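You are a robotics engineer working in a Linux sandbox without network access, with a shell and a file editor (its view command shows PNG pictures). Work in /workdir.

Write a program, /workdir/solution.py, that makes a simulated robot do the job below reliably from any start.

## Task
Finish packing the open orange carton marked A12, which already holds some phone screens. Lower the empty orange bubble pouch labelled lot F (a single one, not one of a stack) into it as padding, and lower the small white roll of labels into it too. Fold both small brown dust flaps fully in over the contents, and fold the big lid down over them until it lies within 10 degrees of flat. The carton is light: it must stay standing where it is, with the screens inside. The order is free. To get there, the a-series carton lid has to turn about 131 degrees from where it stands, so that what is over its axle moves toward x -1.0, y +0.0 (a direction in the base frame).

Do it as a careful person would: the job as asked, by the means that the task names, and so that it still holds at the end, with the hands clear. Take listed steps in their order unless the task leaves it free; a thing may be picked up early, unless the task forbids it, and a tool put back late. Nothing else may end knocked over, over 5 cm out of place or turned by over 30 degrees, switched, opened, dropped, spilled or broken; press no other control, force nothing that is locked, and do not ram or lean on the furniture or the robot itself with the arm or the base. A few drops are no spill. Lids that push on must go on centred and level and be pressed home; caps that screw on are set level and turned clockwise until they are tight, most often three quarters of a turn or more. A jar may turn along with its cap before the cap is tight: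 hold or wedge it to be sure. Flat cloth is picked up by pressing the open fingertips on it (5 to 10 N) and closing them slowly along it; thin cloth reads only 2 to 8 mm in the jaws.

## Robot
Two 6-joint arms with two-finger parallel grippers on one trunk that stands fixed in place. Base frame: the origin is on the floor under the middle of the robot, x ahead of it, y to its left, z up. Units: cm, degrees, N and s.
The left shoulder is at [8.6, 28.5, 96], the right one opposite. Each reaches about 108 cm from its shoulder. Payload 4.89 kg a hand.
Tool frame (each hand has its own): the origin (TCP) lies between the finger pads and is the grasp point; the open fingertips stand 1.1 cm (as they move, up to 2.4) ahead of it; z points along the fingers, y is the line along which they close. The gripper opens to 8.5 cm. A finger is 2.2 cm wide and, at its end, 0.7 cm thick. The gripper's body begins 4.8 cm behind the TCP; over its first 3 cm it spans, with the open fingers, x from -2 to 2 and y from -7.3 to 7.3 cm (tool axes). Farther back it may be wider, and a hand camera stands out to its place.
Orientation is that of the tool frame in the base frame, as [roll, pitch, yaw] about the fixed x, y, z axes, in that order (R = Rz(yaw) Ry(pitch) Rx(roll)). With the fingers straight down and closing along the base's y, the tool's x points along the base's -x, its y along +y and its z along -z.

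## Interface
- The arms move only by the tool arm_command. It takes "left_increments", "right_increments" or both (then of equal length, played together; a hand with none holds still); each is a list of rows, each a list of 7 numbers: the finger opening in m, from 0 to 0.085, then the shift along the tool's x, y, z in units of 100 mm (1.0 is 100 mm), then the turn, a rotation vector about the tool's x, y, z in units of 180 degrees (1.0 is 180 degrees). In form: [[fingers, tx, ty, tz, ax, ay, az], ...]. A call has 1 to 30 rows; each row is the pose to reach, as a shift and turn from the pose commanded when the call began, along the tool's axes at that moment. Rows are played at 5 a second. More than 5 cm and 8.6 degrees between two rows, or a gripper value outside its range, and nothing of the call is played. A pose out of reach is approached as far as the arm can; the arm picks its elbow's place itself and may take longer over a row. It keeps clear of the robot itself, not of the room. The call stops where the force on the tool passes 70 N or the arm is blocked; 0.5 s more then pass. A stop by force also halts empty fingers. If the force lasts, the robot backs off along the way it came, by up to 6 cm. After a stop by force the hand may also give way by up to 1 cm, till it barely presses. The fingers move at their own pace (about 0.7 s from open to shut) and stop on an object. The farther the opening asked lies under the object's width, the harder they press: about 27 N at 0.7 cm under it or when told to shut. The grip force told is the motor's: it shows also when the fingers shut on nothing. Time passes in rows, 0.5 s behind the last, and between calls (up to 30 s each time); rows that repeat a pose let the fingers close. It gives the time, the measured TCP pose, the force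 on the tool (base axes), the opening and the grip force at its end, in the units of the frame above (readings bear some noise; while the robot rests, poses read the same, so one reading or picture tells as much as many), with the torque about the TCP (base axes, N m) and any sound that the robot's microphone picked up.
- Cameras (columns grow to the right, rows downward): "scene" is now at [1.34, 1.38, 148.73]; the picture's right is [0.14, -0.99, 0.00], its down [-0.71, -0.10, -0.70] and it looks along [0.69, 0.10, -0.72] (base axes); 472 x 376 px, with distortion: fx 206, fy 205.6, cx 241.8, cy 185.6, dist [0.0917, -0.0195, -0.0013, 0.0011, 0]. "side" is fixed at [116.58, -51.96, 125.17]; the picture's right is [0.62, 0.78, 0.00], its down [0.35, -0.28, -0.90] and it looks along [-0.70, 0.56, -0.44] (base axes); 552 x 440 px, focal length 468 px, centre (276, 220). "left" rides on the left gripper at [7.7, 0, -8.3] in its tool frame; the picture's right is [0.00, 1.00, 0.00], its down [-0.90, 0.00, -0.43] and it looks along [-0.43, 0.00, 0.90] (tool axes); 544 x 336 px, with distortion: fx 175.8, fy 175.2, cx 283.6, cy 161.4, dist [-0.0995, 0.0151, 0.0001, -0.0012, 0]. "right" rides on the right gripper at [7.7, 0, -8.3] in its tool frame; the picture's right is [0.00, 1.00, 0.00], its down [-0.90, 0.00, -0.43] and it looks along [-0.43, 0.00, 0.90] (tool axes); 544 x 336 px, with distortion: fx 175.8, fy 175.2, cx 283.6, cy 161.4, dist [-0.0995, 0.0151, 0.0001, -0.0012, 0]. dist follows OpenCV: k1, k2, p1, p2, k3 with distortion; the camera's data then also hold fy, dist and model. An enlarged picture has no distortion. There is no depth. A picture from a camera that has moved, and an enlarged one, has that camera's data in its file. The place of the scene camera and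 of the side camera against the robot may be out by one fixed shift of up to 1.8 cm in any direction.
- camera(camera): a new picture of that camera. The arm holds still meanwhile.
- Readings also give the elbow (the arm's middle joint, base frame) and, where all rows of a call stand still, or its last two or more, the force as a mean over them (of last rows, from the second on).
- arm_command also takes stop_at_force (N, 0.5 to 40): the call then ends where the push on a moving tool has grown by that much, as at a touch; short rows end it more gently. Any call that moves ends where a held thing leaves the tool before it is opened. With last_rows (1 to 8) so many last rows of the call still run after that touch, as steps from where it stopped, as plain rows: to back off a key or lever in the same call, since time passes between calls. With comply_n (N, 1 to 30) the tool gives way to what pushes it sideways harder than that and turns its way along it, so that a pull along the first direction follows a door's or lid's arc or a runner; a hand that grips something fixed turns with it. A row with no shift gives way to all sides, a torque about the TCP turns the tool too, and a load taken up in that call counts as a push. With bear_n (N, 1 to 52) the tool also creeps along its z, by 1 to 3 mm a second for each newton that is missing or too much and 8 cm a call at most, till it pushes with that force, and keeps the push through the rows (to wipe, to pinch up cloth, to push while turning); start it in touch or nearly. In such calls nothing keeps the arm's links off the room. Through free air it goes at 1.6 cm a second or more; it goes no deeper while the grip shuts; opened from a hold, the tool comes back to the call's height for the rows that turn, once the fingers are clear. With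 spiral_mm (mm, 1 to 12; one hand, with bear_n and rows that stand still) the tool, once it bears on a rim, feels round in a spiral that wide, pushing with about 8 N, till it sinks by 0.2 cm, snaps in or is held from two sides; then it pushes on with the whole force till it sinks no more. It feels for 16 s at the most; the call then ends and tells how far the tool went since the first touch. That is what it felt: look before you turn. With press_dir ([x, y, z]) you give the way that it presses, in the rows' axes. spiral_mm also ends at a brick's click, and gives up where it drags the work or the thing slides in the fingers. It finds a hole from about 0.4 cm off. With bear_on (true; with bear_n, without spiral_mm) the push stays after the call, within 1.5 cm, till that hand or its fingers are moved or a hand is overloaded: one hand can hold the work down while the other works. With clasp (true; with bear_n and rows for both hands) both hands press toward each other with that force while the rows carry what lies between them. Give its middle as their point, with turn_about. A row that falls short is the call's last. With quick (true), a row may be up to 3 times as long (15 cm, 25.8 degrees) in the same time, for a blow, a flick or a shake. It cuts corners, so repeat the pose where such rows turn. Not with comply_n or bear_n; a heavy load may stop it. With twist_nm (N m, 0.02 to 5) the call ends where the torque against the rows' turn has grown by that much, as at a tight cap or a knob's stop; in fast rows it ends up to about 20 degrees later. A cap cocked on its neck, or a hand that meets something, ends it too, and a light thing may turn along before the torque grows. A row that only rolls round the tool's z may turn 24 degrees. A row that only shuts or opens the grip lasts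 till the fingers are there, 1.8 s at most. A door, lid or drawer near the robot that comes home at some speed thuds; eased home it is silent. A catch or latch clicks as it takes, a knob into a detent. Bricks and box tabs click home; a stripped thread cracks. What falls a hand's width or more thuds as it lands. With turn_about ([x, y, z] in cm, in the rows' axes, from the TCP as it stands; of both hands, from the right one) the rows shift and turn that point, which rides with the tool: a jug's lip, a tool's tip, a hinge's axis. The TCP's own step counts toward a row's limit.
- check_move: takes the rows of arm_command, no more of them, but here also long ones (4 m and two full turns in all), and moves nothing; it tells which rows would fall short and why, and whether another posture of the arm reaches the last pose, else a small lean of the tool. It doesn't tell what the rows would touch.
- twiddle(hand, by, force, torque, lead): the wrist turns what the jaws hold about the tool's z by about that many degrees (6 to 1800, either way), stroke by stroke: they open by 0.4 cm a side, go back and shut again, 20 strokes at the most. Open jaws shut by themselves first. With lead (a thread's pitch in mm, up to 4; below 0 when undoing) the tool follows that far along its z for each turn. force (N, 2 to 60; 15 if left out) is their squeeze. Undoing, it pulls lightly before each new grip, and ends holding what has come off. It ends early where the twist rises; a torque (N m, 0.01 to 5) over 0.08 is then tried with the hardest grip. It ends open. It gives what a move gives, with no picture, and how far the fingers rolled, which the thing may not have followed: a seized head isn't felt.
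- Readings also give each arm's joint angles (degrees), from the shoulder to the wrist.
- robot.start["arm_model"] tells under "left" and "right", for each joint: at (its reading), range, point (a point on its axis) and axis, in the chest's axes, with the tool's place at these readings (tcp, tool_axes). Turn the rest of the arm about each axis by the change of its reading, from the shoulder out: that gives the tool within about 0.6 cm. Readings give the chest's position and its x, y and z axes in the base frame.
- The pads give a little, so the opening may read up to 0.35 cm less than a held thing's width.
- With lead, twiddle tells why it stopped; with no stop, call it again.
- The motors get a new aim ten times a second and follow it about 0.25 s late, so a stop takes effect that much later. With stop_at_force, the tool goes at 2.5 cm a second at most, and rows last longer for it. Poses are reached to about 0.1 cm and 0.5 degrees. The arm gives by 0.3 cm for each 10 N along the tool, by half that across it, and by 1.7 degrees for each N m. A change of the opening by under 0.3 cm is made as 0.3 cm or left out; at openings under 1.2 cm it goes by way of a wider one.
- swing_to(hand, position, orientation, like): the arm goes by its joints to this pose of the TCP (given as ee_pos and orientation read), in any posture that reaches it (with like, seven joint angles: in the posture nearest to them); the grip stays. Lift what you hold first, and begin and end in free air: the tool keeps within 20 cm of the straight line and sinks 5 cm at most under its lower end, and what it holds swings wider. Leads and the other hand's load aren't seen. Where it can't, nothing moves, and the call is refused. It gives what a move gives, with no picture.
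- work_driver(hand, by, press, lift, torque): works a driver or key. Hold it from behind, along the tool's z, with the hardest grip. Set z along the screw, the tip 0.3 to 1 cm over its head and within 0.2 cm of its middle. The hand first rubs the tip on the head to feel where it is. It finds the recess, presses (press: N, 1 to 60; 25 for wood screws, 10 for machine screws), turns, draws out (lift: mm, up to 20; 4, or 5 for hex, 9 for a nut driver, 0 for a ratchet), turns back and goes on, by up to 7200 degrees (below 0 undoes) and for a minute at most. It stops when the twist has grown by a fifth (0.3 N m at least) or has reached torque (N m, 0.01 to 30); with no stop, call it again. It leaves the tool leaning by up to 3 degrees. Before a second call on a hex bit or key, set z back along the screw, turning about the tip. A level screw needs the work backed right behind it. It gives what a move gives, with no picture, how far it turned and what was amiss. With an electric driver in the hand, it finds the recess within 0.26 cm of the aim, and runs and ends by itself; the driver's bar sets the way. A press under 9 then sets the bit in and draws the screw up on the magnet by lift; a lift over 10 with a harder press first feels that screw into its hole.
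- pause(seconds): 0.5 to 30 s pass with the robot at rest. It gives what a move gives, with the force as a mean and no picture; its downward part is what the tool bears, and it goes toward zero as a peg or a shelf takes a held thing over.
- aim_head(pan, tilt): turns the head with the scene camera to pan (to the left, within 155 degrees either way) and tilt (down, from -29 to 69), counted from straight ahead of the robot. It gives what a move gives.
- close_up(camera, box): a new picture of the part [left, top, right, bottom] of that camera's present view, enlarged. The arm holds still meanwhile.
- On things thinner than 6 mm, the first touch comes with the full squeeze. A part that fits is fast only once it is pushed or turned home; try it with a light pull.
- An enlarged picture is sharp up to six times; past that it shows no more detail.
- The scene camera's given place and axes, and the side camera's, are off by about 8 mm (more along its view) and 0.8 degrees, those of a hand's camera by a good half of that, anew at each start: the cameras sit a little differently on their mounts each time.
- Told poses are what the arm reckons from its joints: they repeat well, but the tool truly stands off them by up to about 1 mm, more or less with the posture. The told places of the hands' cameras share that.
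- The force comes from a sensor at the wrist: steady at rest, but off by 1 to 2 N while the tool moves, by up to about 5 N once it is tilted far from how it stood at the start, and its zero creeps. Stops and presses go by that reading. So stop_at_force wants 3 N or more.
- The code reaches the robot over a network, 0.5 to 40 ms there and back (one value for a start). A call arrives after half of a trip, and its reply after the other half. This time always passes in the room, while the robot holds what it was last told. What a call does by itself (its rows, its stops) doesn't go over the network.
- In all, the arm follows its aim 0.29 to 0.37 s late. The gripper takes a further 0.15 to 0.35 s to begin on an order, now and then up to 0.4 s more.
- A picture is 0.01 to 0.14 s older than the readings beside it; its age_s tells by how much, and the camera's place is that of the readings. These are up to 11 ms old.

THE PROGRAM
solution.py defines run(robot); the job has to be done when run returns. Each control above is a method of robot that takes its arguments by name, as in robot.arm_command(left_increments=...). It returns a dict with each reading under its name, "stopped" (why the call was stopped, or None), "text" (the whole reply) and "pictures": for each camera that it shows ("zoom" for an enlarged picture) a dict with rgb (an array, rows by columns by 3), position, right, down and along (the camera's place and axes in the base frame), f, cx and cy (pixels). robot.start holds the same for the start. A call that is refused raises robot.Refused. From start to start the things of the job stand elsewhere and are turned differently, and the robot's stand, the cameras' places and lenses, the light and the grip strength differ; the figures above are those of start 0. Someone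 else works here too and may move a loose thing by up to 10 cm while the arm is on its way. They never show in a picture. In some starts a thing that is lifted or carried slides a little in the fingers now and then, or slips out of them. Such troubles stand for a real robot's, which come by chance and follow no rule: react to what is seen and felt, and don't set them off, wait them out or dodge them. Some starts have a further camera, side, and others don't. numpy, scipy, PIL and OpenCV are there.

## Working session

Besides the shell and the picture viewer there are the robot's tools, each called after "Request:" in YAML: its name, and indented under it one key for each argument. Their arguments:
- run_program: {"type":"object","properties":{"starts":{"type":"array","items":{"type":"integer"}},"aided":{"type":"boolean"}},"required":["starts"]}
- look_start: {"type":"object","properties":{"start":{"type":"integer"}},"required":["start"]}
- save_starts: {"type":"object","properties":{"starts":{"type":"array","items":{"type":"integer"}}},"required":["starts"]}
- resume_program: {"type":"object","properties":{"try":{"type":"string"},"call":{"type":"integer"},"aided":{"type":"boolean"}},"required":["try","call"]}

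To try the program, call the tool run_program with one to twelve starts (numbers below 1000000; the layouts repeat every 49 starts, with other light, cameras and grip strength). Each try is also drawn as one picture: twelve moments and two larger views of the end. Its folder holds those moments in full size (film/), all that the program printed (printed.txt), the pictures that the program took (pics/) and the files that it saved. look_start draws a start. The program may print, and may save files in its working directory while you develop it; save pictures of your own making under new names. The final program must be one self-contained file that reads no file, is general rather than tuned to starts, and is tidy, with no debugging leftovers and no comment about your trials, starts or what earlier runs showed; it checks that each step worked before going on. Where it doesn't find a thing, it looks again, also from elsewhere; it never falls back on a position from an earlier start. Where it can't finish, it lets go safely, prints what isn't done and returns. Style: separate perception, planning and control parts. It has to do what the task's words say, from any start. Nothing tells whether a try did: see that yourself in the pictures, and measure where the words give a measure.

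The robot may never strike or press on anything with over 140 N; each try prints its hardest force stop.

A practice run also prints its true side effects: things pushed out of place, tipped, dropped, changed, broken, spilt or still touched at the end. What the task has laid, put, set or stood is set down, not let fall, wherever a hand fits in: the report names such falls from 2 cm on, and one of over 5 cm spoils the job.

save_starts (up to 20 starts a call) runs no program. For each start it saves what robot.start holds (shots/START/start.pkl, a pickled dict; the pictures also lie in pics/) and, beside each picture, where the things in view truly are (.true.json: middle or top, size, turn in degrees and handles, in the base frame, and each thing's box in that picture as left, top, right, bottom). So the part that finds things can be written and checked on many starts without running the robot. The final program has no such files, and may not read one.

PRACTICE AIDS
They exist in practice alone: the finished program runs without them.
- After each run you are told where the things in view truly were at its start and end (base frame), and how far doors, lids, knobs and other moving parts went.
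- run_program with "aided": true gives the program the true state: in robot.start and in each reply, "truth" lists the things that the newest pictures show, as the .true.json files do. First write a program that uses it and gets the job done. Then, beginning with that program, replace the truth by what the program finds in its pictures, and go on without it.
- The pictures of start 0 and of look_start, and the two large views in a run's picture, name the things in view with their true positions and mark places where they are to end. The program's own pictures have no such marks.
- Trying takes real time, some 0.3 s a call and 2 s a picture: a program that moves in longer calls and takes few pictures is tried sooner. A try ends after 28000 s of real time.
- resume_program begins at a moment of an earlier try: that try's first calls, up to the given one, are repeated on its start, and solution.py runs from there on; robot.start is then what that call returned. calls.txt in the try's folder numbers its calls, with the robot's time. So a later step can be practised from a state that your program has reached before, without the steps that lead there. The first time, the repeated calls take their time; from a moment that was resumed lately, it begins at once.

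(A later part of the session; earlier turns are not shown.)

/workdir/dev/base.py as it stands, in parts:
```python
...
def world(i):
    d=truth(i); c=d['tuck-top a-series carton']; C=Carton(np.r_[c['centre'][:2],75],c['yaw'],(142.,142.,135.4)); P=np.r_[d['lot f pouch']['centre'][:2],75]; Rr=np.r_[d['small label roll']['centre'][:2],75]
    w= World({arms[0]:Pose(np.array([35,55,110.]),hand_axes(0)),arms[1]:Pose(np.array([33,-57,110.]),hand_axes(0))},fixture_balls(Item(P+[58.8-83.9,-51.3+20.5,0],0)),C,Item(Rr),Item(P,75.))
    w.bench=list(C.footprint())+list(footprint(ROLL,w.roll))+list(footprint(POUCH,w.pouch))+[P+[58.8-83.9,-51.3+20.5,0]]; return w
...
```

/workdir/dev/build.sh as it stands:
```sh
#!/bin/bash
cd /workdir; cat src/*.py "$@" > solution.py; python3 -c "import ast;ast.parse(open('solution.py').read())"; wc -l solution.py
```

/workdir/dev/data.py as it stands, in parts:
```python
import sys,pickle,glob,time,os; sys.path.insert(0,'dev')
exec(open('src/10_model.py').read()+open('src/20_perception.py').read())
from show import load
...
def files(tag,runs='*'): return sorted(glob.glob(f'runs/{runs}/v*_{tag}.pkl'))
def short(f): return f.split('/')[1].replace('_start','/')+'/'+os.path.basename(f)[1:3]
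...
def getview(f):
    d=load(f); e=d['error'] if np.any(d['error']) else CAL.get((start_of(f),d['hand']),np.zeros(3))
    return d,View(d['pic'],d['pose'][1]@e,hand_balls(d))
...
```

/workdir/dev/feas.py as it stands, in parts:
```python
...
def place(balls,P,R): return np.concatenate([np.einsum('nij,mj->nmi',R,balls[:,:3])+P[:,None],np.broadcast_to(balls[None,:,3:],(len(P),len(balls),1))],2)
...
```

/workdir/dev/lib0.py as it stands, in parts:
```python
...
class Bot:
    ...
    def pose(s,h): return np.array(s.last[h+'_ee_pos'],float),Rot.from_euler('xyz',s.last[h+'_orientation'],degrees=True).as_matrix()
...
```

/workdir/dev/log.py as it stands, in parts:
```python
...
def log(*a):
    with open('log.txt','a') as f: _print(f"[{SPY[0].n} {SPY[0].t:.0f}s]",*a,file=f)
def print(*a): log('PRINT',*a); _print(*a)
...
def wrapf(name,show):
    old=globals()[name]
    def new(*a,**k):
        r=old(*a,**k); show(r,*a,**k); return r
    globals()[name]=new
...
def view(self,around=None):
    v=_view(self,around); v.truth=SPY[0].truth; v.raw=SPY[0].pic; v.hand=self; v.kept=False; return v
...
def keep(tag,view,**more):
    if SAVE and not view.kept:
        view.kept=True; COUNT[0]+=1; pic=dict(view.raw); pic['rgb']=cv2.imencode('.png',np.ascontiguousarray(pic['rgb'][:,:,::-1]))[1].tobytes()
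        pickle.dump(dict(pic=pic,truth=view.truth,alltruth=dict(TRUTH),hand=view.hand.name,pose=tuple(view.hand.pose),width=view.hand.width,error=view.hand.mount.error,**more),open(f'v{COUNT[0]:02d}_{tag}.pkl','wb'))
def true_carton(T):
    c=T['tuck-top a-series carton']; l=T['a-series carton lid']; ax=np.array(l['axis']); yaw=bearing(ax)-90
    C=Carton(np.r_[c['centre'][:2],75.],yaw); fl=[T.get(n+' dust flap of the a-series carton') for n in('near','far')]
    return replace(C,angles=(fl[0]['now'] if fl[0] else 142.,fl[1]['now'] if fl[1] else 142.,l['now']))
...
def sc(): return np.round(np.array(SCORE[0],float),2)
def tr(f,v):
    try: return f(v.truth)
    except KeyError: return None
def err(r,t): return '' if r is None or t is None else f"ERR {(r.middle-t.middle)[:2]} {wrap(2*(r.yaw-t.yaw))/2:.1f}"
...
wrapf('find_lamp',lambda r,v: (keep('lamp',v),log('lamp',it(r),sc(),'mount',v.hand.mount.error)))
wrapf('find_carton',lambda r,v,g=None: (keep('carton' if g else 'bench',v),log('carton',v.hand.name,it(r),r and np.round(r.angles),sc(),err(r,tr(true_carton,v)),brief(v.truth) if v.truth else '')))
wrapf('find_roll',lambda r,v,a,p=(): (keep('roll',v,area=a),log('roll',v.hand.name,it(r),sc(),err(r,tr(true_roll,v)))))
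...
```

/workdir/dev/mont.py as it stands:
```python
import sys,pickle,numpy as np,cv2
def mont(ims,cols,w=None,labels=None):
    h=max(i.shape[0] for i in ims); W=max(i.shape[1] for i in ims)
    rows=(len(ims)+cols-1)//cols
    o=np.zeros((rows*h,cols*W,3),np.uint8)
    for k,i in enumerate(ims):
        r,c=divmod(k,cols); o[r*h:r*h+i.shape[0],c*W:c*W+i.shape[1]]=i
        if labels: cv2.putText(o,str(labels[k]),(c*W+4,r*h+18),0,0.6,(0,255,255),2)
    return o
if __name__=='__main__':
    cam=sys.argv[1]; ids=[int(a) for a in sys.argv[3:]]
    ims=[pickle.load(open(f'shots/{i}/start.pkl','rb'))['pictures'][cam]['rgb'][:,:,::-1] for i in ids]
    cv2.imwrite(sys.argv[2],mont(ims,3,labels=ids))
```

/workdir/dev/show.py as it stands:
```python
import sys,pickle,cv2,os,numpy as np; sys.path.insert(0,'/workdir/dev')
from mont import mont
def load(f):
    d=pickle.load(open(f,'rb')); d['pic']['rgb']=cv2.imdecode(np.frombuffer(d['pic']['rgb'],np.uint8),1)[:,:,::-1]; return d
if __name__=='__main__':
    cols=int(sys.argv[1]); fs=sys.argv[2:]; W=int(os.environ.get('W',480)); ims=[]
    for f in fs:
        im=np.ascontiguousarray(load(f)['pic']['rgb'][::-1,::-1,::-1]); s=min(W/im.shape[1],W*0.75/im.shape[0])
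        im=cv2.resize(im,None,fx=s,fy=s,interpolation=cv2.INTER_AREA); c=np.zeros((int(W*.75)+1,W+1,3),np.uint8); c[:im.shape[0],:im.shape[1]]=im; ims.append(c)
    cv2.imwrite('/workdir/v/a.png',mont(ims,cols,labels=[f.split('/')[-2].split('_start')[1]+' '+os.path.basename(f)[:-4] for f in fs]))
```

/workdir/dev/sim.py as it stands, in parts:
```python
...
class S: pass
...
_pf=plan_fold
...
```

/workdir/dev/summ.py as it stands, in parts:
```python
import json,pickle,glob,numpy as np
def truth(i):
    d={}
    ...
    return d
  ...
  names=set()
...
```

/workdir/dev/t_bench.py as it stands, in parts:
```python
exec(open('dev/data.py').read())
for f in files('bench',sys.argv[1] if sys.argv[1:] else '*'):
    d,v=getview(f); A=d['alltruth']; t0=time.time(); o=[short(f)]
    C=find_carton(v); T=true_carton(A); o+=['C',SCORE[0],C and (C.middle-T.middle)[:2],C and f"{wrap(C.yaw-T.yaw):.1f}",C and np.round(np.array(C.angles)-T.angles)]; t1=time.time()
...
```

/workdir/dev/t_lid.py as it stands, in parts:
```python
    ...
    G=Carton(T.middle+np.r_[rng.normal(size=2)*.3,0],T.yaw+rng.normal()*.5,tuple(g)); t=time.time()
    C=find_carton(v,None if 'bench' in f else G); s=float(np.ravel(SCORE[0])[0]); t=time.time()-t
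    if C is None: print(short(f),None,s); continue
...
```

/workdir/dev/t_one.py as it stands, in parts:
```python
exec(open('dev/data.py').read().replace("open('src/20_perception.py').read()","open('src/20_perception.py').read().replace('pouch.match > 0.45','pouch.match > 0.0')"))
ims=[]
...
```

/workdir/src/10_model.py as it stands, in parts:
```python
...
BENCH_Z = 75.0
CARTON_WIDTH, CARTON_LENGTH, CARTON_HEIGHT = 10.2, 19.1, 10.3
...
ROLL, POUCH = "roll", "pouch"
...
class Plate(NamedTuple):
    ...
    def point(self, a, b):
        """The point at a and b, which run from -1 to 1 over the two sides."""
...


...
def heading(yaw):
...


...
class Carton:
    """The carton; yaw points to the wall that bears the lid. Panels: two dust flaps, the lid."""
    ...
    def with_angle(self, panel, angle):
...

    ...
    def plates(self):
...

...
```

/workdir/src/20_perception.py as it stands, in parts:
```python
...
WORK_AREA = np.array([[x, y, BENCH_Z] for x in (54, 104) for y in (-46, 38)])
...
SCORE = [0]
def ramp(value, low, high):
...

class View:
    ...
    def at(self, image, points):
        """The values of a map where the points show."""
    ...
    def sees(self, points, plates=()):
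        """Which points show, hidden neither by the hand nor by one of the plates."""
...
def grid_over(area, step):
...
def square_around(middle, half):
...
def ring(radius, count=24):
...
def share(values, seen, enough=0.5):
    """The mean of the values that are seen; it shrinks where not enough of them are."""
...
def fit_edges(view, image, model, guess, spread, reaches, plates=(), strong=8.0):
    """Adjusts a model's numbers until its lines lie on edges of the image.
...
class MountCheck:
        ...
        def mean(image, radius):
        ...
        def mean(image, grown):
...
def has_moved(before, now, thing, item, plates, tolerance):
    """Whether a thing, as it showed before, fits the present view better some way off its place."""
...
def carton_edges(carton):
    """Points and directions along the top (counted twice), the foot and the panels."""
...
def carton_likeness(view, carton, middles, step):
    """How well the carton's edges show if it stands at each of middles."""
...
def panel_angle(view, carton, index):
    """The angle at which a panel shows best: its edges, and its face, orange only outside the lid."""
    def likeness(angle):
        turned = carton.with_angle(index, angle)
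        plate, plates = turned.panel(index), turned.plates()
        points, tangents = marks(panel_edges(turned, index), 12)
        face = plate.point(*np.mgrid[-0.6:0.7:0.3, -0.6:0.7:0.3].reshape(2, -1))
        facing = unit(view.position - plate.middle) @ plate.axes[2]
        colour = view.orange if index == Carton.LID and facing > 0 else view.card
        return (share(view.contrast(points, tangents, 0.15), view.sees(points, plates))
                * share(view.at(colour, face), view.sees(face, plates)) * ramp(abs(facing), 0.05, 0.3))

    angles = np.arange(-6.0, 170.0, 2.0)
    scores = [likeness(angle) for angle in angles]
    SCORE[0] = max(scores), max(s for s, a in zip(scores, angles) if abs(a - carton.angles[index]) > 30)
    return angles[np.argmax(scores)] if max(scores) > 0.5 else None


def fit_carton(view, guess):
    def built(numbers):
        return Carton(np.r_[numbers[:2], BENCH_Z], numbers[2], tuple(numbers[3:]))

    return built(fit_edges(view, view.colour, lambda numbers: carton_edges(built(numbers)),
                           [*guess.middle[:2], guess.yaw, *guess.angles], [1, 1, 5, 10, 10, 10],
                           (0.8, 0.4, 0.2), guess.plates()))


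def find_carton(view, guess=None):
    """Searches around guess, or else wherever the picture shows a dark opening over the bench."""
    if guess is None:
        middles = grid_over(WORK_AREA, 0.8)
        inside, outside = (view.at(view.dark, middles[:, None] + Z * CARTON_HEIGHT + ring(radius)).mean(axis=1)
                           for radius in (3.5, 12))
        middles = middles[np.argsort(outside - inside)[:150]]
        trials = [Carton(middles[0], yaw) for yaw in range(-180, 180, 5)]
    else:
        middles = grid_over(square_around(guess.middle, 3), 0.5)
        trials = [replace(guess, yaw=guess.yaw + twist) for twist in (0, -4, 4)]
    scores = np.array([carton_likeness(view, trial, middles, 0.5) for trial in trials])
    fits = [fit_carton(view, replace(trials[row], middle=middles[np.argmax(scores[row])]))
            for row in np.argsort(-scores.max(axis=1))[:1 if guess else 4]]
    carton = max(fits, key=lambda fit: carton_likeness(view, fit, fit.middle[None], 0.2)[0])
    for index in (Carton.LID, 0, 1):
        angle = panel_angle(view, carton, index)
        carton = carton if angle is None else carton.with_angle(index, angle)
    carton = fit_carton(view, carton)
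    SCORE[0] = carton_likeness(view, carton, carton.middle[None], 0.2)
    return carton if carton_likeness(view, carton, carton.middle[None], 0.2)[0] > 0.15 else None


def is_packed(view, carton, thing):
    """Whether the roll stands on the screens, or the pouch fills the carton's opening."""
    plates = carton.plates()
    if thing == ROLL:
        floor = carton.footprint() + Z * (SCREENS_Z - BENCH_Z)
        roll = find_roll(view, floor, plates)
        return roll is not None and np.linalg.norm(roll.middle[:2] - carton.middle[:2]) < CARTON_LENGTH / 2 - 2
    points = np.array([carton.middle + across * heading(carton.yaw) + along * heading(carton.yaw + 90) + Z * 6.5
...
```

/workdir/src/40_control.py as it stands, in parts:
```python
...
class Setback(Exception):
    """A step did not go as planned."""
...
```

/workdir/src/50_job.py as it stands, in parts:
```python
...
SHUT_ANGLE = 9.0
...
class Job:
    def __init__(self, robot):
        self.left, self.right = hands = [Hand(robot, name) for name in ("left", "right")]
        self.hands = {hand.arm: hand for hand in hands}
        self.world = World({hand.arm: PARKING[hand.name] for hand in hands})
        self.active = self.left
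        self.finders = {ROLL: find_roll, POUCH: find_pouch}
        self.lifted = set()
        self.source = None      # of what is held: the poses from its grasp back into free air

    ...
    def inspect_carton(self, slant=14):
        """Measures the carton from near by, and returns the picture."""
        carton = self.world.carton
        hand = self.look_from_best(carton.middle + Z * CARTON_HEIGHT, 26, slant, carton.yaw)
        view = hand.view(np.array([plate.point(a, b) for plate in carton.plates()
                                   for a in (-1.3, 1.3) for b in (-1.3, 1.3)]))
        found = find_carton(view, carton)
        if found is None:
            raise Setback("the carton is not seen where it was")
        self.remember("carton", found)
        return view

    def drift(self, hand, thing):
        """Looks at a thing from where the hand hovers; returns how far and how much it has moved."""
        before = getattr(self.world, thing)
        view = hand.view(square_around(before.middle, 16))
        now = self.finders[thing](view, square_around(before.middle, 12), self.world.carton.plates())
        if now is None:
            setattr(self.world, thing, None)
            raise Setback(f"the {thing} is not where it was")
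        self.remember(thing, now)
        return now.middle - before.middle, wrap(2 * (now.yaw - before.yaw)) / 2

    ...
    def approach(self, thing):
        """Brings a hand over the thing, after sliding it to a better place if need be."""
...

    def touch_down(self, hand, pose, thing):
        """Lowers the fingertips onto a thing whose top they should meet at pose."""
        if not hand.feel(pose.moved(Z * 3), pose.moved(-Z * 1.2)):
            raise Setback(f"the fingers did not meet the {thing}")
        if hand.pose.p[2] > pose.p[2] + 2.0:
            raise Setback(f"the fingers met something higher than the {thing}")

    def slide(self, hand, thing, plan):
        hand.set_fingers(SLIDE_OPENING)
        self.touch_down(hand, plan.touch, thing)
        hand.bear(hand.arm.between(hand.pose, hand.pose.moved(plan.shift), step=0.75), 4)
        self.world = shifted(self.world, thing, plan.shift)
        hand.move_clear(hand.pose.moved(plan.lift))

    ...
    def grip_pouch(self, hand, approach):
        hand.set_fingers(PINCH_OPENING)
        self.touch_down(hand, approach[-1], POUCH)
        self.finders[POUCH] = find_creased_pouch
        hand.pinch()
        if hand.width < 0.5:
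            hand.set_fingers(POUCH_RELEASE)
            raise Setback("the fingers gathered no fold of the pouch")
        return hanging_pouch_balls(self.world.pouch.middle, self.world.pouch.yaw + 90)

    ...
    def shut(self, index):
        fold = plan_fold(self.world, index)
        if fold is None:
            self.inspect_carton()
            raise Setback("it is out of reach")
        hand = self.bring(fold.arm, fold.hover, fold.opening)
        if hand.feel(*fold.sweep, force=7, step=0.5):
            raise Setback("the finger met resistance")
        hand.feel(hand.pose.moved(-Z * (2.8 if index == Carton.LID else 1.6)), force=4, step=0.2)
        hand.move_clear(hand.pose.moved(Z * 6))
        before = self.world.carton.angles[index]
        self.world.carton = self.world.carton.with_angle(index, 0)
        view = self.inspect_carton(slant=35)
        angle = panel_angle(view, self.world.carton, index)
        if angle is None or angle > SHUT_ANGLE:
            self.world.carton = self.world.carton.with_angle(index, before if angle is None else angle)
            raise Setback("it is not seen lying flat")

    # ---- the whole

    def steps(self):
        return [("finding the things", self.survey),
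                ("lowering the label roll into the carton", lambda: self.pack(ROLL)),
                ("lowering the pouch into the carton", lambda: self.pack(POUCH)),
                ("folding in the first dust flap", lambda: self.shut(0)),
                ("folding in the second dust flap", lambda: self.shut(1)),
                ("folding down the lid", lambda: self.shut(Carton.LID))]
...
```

View /workdir/v/a.png

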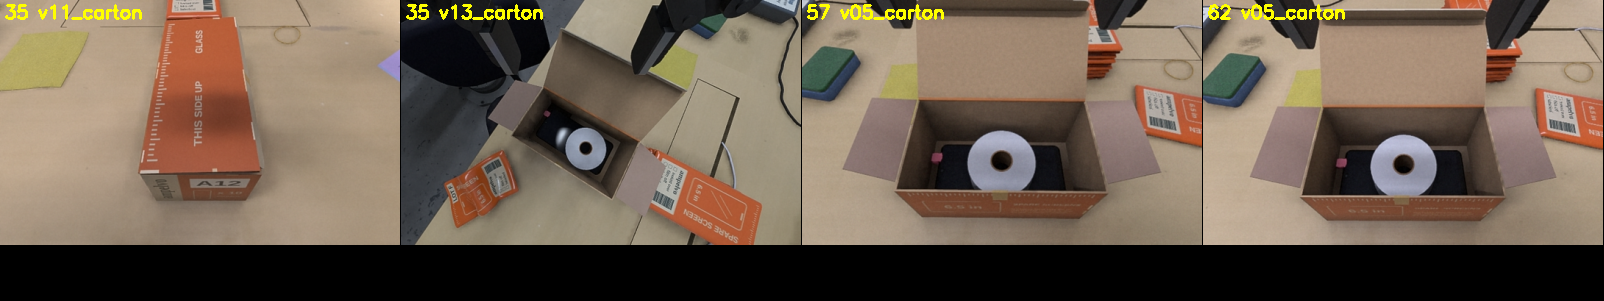

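```bash
cd /workdir; python3 - <<'E'
p='src/20_perception.py'; s=open(p).read()
s=s.replace('''        trials = [replace(guess, yaw=guess.yaw + twist) for twist in (0, -4, 4)]
''','''        trials = [replace(state, yaw=guess.yaw + twist) for twist in (0, -4, 4)
                  for state in (guess, guess.with_angle(Carton.LID, 0))]
''')
s=s.replace("[:1 if guess else 4]]","[:4]]")
s=s.replace('''    """Searches around guess, or else wherever the picture shows a dark opening over the bench."""''','''    """Searches around guess, or else wherever the picture shows a dark opening over the bench;
    then measures the panels."""''')
open(p,'w').write(s)
p='src/50_job.py'; s=open(p).read()
a=s.index("        before = self.world.carton.angles[index]"); b=s.index("    # ---- the whole")
s=s[:a]+'''        view = self.inspect_carton(slant=35)
        angle = panel_angle(view, self.world.carton, index)
        if angle is None or angle > SHUT_ANGLE:
            raise Setback("it is not seen lying flat")

'''+s[b:]
s=s.replace('''        view = hand.view(square_around(before.middle, 16))
        now = self.finders[thing](view, square_around(before.middle, 12), self.world.carton.plates())
''','''        self.sight = hand.view(square_around(before.middle, 16))
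        now = self.finders[thing](self.sight, square_around(before.middle, 12), self.world.carton.plates())
''')
s=s.replace('''        self.source = None      # of what is held''','''        self.sight = None       # the last view from a hand that hovered over a thing
        self.source = None      # of what is held''')
s=s.replace('''    def touch_down(self, hand, pose, thing):
        """Lowers the fingertips onto a thing whose top they should meet at pose."""
''','''    def touch_down(self, hand, pose, thing, tolerance):
        """Lowers the fingertips onto a thing whose top they should meet at pose, and looks whether it
        still lies within tolerance of its place."""
''')
s=s.replace('''            raise Setback(f"the fingers met something higher than the {thing}")
''','''            raise Setback(f"the fingers met something higher than the {thing}")
        if self.finders[thing] is not find_creased_pouch and has_moved(
                self.sight, hand.view(), thing, getattr(self.world, thing), self.world.carton.plates(), tolerance):
            raise Setback(f"the {thing} is no longer seen under the fingers")
''')
s=s.replace("self.touch_down(hand, plan.touch, thing)","self.touch_down(hand, plan.touch, thing, tolerance=2.5)")
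s=s.replace("self.touch_down(hand, approach[-1], POUCH)","self.touch_down(hand, approach[-1], POUCH, tolerance=1.3)")
open(p,'w').write(s)
E
cat >> dev/log.py <<'E'
wrapf('has_moved',lambda r,a,b,t,i,p,tol: (keep(t,b,area=square_around(i.middle,12)),log('has_moved',t,r,sc(),err(i,tr(true_pouch if t==POUCH else true_roll,b)))))
E
python3 dev/t_lid.py 1 | head -4; cat dev/sim.py | head -80
```

```text
016/35/09 False [  0.39   0.16   0.07  -0.54 140.67   4.04  31.19   1.05] [ -5. 142. 136.] -6.0
017/179/05 False [ 0.53 -0.48 -0.06  0.29 -3.46 -3.46  1.86  1.13] [142. 142. 135.] None
017/57/05 False [ 0.31  0.55  0.11 -0.58 -8.69  0.03 -6.38  0.96] [142. 142. 135.] None
017/62/05 False [ 0.4   0.14 -0.31  0.21  6.42  3.75 11.42  0.98] [142. 142. 135.] None
"""kinematic stand-in: python3 dev/sim.py move_prob reps layouts..."""
import sys,pickle,time,glob; sys.path.insert(0,'dev')
exec(''.join(open(f).read() for f in sorted(glob.glob('src/*.py'))))
from summ import truth
np.set_printoptions(precision=1,suppress=True,linewidth=200)
_b=open('dev/base.py').read(); exec(_b[_b.index('def tl'):_b.index('def why')])
class S: pass
def noise(s): return np.r_[S.rng.normal(size=2)*s,0]
class MountCheck:
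    def __init__(s,*a): s.error=np.zeros(3)
def play(h,poses,openings=None,**o):
    if o.get('stop_at_force') and np.allclose(poses[-1].p[:2],h.pose.p[:2],atol=.3) and o['stop_at_force']<5: poses=poses[:max(1,len(poses)-3)]; stop='force'
    else: stop=None
    P=np.array([q.p for q in poses]); R=np.array([q.R for q in poses]); links,slack=h.arm.links(P,R)
    g=gap_to_balls(np.concatenate([links,placed(np.vstack([body_balls(h.opening),h.load]),P,R)],1),S.fix).min(); S.gap=min(S.gap,g); S.slack=min(S.slack,slack.min())
    if 'bear_n' in o and openings is None:
        for th in(ROLL,POUCH):
            if th==S.cur: S.T[th]=replace(S.T[th],middle=S.T[th].middle+(poses[-1].p-h.pose.p)*[1,1,0])
    if len(h.load): S.off=min(S.off,(P[:,0]-S.edge).min())
    S.t+=len(poses)*.2+.5; h.pose=poses[-1]
    if openings: h.opening=openings[-1]
    h.width=7.9 if abs(h.opening-7.1)<.01 else 0.9 if h.opening==0 and S.cur==POUCH else h.opening
    return stop
Hand.play=play
def view(h,around=None): S.near=around is not None and np.ptp(around[:,0])<40; return None
Hand.view=view
def find_lamp(v): return Item(S.lamp+S.lerr)
def find_carton(v,g=None):
    C=S.T['carton']; return Carton(C.middle+noise(.12 if g else .35),C.yaw+S.rng.normal()*.3,tuple(a+S.rng.normal()*3 if g is None or b>90 else 0. for a,b in zip(C.angles,(g or C).angles)))
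def free(th,item):
    o=footprint(th,item); others=[S.T['carton'].footprint()]+[footprint(n,S.T[n]) for n in(ROLL,POUCH) if n!=th and n not in S.packed]+[rectangle(S.lamp+[42.2,48.3,0],0,14,20),rectangle(S.lamp+[25.2,0,0],75,19,10)]
    return o[:,0].min()>S.edge and all(cv2.pointPolygonTest(np.float32(q[:,:2]),p[:2].tolist(),True)<-1 for q in others for p in list(o)+[item.middle])
def finder(th):
    def f(v,area,pl=()):
        if S.near and S.move==th:
            S.move=None
            for _ in range(100):
                d=heading(S.rng.uniform(0,360))*S.rng.uniform(4,10); it=replace(S.T[th],middle=S.T[th].middle+d)
                if free(th,it): S.T[th]=it; S.o.append(f'MOVED{d[:2]}'); break
        t=S.T[th]; return Item(t.middle+noise(.12 if S.near else .3),t.yaw+S.rng.normal()*.3)
    return f
find_roll=finder(ROLL); find_pouch=find_creased_pouch=finder(POUCH)
def is_packed(v,c,t): S.packed.add(t); S.cur=None; return True
def panel_angle(v,c,i): return 0
_pp=plan_packing
def plan_packing(w,th,**k): r=_pp(w,th,**k); S.cur=th; S.o.append(desc(r)); S.w=w; return r
_pf=plan_fold
def plan_fold(w,i,**k): S.cur=None; f=_pf(w,i,**k); S.o.append('F:None' if f is None else f"F{f.arm.name[0]}{f.cost:.0f}"); return f
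_print=print
def print(s): S.o.append('!'+s.split(': ')[-1][:40] if 'packed and' not in s else 'OK'); S.bad|=s.startswith('Not done'); S.set+=s.startswith('Setb')
def trial(i,seed,pm):
    S.rng=np.random.default_rng([i,seed]); d=truth(i); c=d['tuck-top a-series carton']; P=np.r_[d['lot f pouch']['centre'][:2],75]
    S.T={'carton':Carton(np.r_[c['centre'][:2],75],c['yaw'],(142.,142.,135.4)),ROLL:Item(np.r_[d['small label roll']['centre'][:2],75]),POUCH:Item(P,75.)}
    S.lamp=P+[58.8-83.9,-51.3+20.5,0]; S.fix=fixture_balls(Item(S.lamp)); S.lerr=noise(.6)+LB; S.edge=S.lamp[0]+.7
    S.o=[]; S.gap=S.slack=S.off=99; S.t=0; S.bad=False; S.set=0; S.cur=None; S.packed=set(); S.move=S.rng.choice([ROLL,POUCH]) if S.rng.random()<pm else None
    class Rb: start=pickle.load(open(f'shots/{i}/start.pkl','rb')); Refused=KeyError
    t0=time.time(); run(Rb)
    import itertools as I
    return f"{i}/{seed} {'FAIL' if S.bad else 'set' if S.set else 'ok'} gap{S.gap:.1f} sl{S.slack:.1f} off{S.off:.0f} t{S.t:.0f} cpu{time.time()-t0:.0f} L{S.lerr[:2]} "+' '.join(k for k,_ in I.groupby(S.o))
LB=np.array([-.3,0,0])
if __name__=='__main__':
    pm=float(sys.argv[1]); a,b=map(int,sys.argv[2].split('-'))
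    for i in map(int,sys.argv[3:]) if sys.argv[3:] else range(49):
        for seed in range(a,b+1): _print(trial(i,seed,pm),flush=True)Traceback (most recent call last):
  File "/workdir/dev/t_lid.py", line 18, in <module>
    if s<0.35 or np.abs(row[1:3]).max()>0.45 or abs(row[3])>1.5 or np.abs(row[4:6]).max()>12 or abs(row[6])>6.5 or (last is not None and (pa is None or pa>6)): print(short(f),'bench' in f,np.array(row),np.round(a),pa,flush=True)
                                                                                                                                                                ~~~~~^^^^^^^^^^^^^^^^^^^^^^^^^^^^^^^^^^^^^^^^^^^^^^^^^^^^^^^^^^^^^^^
BrokenPipeError: [Errno 32] Broken pipe
Exception ignored on flushing sys.stdout:
BrokenPipeError: [Errno 32] Broken pipe
```

```bash
cd /workdir; python3 - <<'E'
p='src/20_perception.py'; s=open(p).read()
a=s.index("def fit_carton(view, guess):"); b=s.index("def is_packed")
s=s[:a]+'''def fit_carton(view, guess):
    """Lays the carton on the picture's edges, looks for each panel all along its swing, and lays it again."""
    def built(numbers):
        return Carton(np.r_[numbers[:2], BENCH_Z], numbers[2], tuple(numbers[3:]))

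    def laid(carton):
        return built(fit_edges(view, view.colour, lambda numbers: carton_edges(built(numbers)),
                               [*carton.middle[:2], carton.yaw, *carton.angles], [1, 1, 5, 10, 10, 10],
                               (0.8, 0.4, 0.2), carton.plates()))

    fit = laid(guess)
    for index in (Carton.LID, 0, 1):
        angle = panel_angle(view, fit, index)
        fit = fit if angle is None else fit.with_angle(index, angle)
    return laid(fit)


def find_carton(view, guess=None):
    """Searches around guess, whose lid may be shut by now, or else wherever the picture shows a dark
    opening over the bench."""
    if guess is None:
        middles = grid_over(WORK_AREA, 0.8)
        inside, outside = (view.at(view.dark, middles[:, None] + Z * CARTON_HEIGHT + ring(radius)).mean(axis=1)
                           for radius in (3.5, 12))
        middles = middles[np.argsort(outside - inside)[:150]]
        trials = [Carton(middles[0], yaw) for yaw in range(-180, 180, 5)]
    else:
        middles = grid_over(square_around(guess.middle, 3), 0.5)
        trials = [replace(state, yaw=guess.yaw + twist) for twist in (0, -4, 4)
                  for state in (guess, guess.with_angle(Carton.LID, 0))]
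    scores = np.array([carton_likeness(view, trial, middles, 0.5) for trial in trials])
    fits = [fit_carton(view, replace(trials[row], middle=middles[np.argmax(scores[row])]))
            for row in np.argsort(-scores.max(axis=1))[:4]]
    scores = [carton_likeness(view, fit, fit.middle[None], 0.2)[0] for fit in fits]
    SCORE[0] = np.array(scores)
    return fits[np.argmax(scores)] if max(scores) > 0.15 else None


'''+s[b:]
open(p,'w').write(s)
E
sed -i 's/s=float(np.ravel(SCORE\[0\])\[0\]); t=/ss=SCORE[0]; s=float(np.max(ss)); t=/; s/np.round(a),pa,flush/np.round(a),pa,ss,flush/; s/np.abs(row\[4:6\]).max()>12 or/(a[2]>90 and np.abs(row[4:6]).max()>12) or/' dev/t_lid.py
python3 dev/t_lid.py 0 > v/p0.txt & python3 dev/t_lid.py 1 > v/p1.txt; wait; cat v/p0.txt v/p1.txt
```

```text
016/35/08 False [ 0.59 -0.06  0.12  0.04  3.72 18.88 -1.43  2.77] [142. 142. 136.] None [0.56 0.57 0.56 0.59]
016/20/02 True [ 0.49 -0.47 -0.52  0.83 -4.72 -3.55  7.79  3.08] [142. 142. 135.] None [0.47 0.32 0.49 0.49]
017/44/02 True [ 0.3  -0.64 -0.38 -0.81  1.08 -8.55 -2.89  3.2 ] [142. 142. 135.] None [0.3  0.22 0.3  0.1 ]
018/44/02 True [ 0.29 -0.66 -0.38 -0.9   2.25 -8.01 -2.73  3.42] [142. 142. 135.] None [0.29 0.29 0.09 0.29]
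021/35/13 False [ 0.51 -0.09  0.08  0.08  6.22 22.5  -1.81  2.6 ] [142. 142. 136.] None [0.49 0.51 0.47 0.49]
022/1024/05 False [ 0.5   0.03 -0.13 -0.18 -1.47 -3.61  6.57  2.51] [142. 142. 135.] None [0.5 0.5 0.5 0.5]
020/20/02 True [ 0.48 -0.49 -0.46  0.61 -4.35  0.69 11.11  3.49] [142. 142. 135.] None [0.48 0.35 0.48 0.47]
022/1002/02 True [ 0.54 -0.42  0.02 -0.2  -3.57 -2.16  7.65  3.41] [142. 142. 135.] None [0.53 0.39 0.54 0.53]
022/1024/02 True [ 0.35 -0.17  0.09 -0.02 -0.53 -0.65 -1.57  3.49] [142. 142. 135.] None [0.34 0.15 0.35 0.14]
82
[ 0.53 -0.02 -0.01 -0.03  1.98  1.14  0.29  2.57]
[0.56 0.15 0.15 0.52 5.   5.   4.21 2.75]
[ 0.6   0.25  0.28  0.72  8.22 22.5   6.57  2.95]
017/179/05 False [ 0.53 -0.48 -0.06  0.29 -3.46 -3.46  1.86  2.68] [142. 142. 135.] None [0.51 0.49 0.53 0.48]
017/57/05 False [  0.33   0.56   0.12  -0.49  -7.05   0.77 -16.64   2.69] [142. 142. 135.] None [0.31 0.3  0.31 0.33]
017/62/05 False [  0.41   0.14   0.18   0.     4.43 -19.54  -4.46   2.62] [142. 142. 135.] None [0.38 0.4  0.4  0.41]
017/45/02 True [ 0.38 -0.65 -0.39 -0.12 -5.18  0.72 -2.17  3.19] [142. 142. 135.] None [0.38 0.38 0.23 0.06]
018/44/05 False [ 0.54 -0.08 -0.22  0.01  5.81 -1.02  7.81  2.52] [142. 142. 135.] None [0.53 0.53 0.54 0.53]
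022/1033/15 False [   0.44   -0.13    0.12   -0.28   11.      7.   -148.32    2.45] [ -5.  -5. 144.] 2.0 [0.27 0.22 0.44 0.43]
82
[ 0.53 -0.06 -0.01 -0.03  2.43  1.37  0.16  2.57]
[0.55 0.18 0.18 0.58 5.01 5.   2.19 2.72]
[  0.59   0.56   0.42   0.72  11.    19.54 148.32   2.85]
```

```bash
cd /workdir; python3 - <<'E'
p='src/20_perception.py'; s=open(p).read()
s=s.replace("face = plate.point(*np.mgrid[-0.6:0.7:0.3, -0.6:0.7:0.3].reshape(2, -1))","face = plate.point(*np.mgrid[-0.6:0.7:0.3, -0.8:0.9:0.2].reshape(2, -1))")
s=s.replace("* share(view.at(colour, face), view.sees(face, plates)) * ramp(abs(facing), 0.05, 0.3))","* ramp(share(view.at(colour, face), view.sees(face, plates)), 0.35, 0.85) * ramp(abs(facing), 0.05, 0.3))")
open(p,'w').write(s)
E
cat > dev/t_ang.py <<'E'
exec(open('dev/data.py').read().replace("open('src/20_perception.py').read()","open('src/20_perception.py').read().replace('    SCORE[0] = max(scores), max(s for','    SCORE[0] = max(scores[:9]), max(scores[50:]), max(s for')"))
fs=[f for r in ('016*','017*','018*','019*','02*') for f in files('carton',r)][int(sys.argv[1])::2]
for f in fs:
    d,v=getview(f)
    try: T=true_carton(d['alltruth'])
    except KeyError: continue
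    def built(x): return Carton(np.r_[x[:2],75.],x[2],T.angles)
    C=built(fit_edges(v,v.colour,lambda x:carton_edges(built(x)),[*T.middle[:2],T.yaw],[1,1,5],(0.5,.3,.2),T.plates()))
    for k in range(3):
        if k<2 and T.angles[2]<90: continue
        panel_angle(v,C,k); print(short(f),'lid' if k==2 else 'flap','shut' if T.angles[k]<20 else 'open',f"{SCORE[0][0]:.2f} {SCORE[0][1]:.2f}")
E
python3 dev/t_ang.py 0 > v/p0.txt & python3 dev/t_ang.py 1 > v/p1.txt; wait; cat v/p0.txt v/p1.txt > v/p.txt
for w in lid flap; do echo $w shut, lowest shut scores; grep "$w shut" v/p.txt | sort -k4 | head -4; echo $w shut, highest open scores;  grep "$w shut" v/p.txt | sort -k5 -r| head -3; echo $w open, highest shut scores; grep "$w open" v/p.txt | sort -k4 -r | head -4;  echo $w open, lowest open scores; grep "$w open" v/p.txt | sort -k5 | head -4; done
```

```text
lid shut, lowest shut scores
016/35/11 lid shut 0.90 0.19
021/7/18 lid shut 0.92 0.05
022/1033/17 lid shut 0.92 0.17
017/57/11 lid shut 0.94 0.00
lid shut, highest open scores
021/35/19 lid shut 0.94 0.19
018/44/15 lid shut 0.99 0.19
016/35/11 lid shut 0.90 0.19
lid open, highest shut scores
017/53/10 lid open 0.47 0.97
022/1033/12 lid open 0.46 0.98
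022/1024/21 lid open 0.39 0.96
016/35/09 lid open 0.37 1.00
lid open, lowest open scores
022/1033/15 lid open 0.07 0.26
017/57/05 lid open 0.00 0.61
022/1033/16 lid open 0.12 0.67
017/62/05 lid open 0.00 0.70
flap shut, lowest shut scores
022/1033/16 flap shut 0.89 0.08
018/44/14 flap shut 0.89 0.24
018/44/13 flap shut 0.90 0.39
022/1025/11 flap shut 0.92 0.15
flap shut, highest open scores
018/44/13 flap shut 0.90 0.39
022/1024/22 flap shut 0.97 0.35
022/1047/10 flap shut 0.97 0.30
flap open, highest shut scores
017/45/09 flap open 0.22 0.97
022/1024/22 flap open 0.18 0.94
018/44/13 flap open 0.09 0.93
022/1025/11 flap open 0.08 0.95
flap open, lowest open scores
017/57/05 flap open 0.00 0.54
017/57/05 flap open 0.00 0.62
021/35/16 flap open 0.00 0.63
017/62/05 flap open 0.05 0.73
```

```bash
cd /workdir; python3 - <<'E'
p='src/20_perception.py'; s=open(p).read()
s=s.replace("if max(scores) > 0.5 else None","if max(scores) > 0.55 else None")
s=s.replace("def find_carton(view, guess=None):","def find_carton(view, guess=None, reach=3):")
s=s.replace("middles = grid_over(square_around(guess.middle, 3), 0.5)","middles = grid_over(square_around(guess.middle, reach), 0.5)")
s=s.replace('''    """Searches around guess, whose lid may be shut by now, or else wherever the picture shows a dark
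    opening over the bench."""''','''    """Searches within reach of guess, whose lid may be shut by now, or else wherever the picture
    shows a dark opening over the bench."""''')
s=s.replace("return fits[np.argmax(scores)] if max(scores) > 0.15 else None","return fits[np.argmax(scores)] if max(scores) > (0.15 if guess is None else 0.25) else None")
open(p,'w').write(s)
p='src/50_job.py'; s=open(p).read()
s=s.replace('''        found = find_carton(view, carton)
        if found is None:
''','''        found = find_carton(view, carton)
        if found is None:
            view = hand.view()
            found = find_carton(view, carton, reach=12)
        if found is None:
''')
open(p,'w').write(s)
p='dev/log.py'; s=open(p).read()
s=s.replace("lambda r,v,g=None: (keep('carton'","lambda r,v,g=None,**k: (keep('carton'")
open(p,'w').write(s)
p='dev/sim.py'; s=open(p).read()
s=s.replace("def find_carton(v,g=None):","def has_moved(*a): return False\ndef find_carton(v,g=None,**k):")
s=s.replace("tuple(a+S.rng.normal()*3 if g is None or b>90 else 0. for a,b in zip(C.angles,(g or C).angles))","tuple(a+S.rng.normal()*3 if k not in S.packed else 0. for k,a in enumerate(C.angles))")
s=s.replace("f=_pf(w,i,**k); S.o","f=_pf(w,i,**k); S.packed|={i} if f else set(); S.o")
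open(p,'w').write(s)
E
cat > dev/t_wide.py <<'E'
exec(open('dev/data.py').read())
rng=np.random.default_rng(0)
for f in files('carton','022*')[::4]:
    d,v=getview(f); T=true_carton(d['alltruth']); G=replace(T,middle=T.middle+rng.uniform(4,10)*heading(rng.uniform(0,360)))
    a=find_carton(v,G); s=SCORE[0].max(); b=find_carton(v,G,reach=12)
    print(short(f),f'{s:.2f}',a and (a.middle-T.middle)[:2],f'{SCORE[0].max():.2f}',b and (b.middle-T.middle)[:2],flush=True)
E
python3 dev/t_wide.py & python3 dev/sim.py 0.5 0-0 0 4 7 44 | cut -c1-200; wait; dev/build.sh dev/log.py
```

```text
022/1002/03 0.15 None 0.50 [-0.12 -0.02]
022/1002/12 0.55 [-0.23 -0.06] 0.55 [-0.22 -0.07]
022/1010/05 0.08 None 0.54 [-0.08  0.25]
022/1010/15 0.07 None 0.51 [0.05 0.02]
022/1024/22 0.13 None 0.53 [-0.22  0.05]
022/1025/05 0.13 None 0.53 [-0.11 -0.  ]
022/1025/13 0.11 None 0.52 [-0.07 -0.05]
022/1033/13 0.18 None 0.52 [0.06 0.09]
022/1033/17 0.10 None 0.50 [-0.05  0.12]
022/1047/09 0.11 None 0.56 [-0.01 -0.09]
0/0 set gap3.8 sl2.5 off3 t189 cpu20 L[-0.2 -0.1] l 1.0  -40/  5>   0/  5/  0 MOVED[-3.1 -7.3] r 5.4  -40/ 10>   0/  5/  0 [slide r 1.2  -75/ 35 (-3, 3)] !the fingers did not meet the pouch. [slide r 
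4/0 ok gap4.7 sl2.1 off3 t194 cpu24 L[-0.7 -0.1] [slide l 0.0 -180/  0 (0, -6)] r 0.0   20/ 10>   0/ 10/  0 [slide r 1.2  -30/ 40 (-9, 6)] l 1.0  -15/ 20>  -1/ 20/  0 Fl1 Fl0 Fl6 OK
7/0 ok gap3.6 sl3.4 off4 t157 cpu10 L[-0.3  0.2] l 0.0  -40/ 10>  90/ 10/  0 l 1.2  -15/ 25>  89/ 25/  0 Fl1 Fl0 Fl1 OK
44/0 set gap2.0 sl0.7 off3 t329 cpu83 L[0.6 0.1] r12.1   40/ 20>-166/ 21/  9 MOVED[-3.5 -7.9] r 7.2  -20/ 10>-168/ 10/ 10 [slide r 2.2  105/ 45 (0, -9)] [slide r 4.7  -30/ 45 (-15, 0)] !the fingers di
1712 solution.py
```

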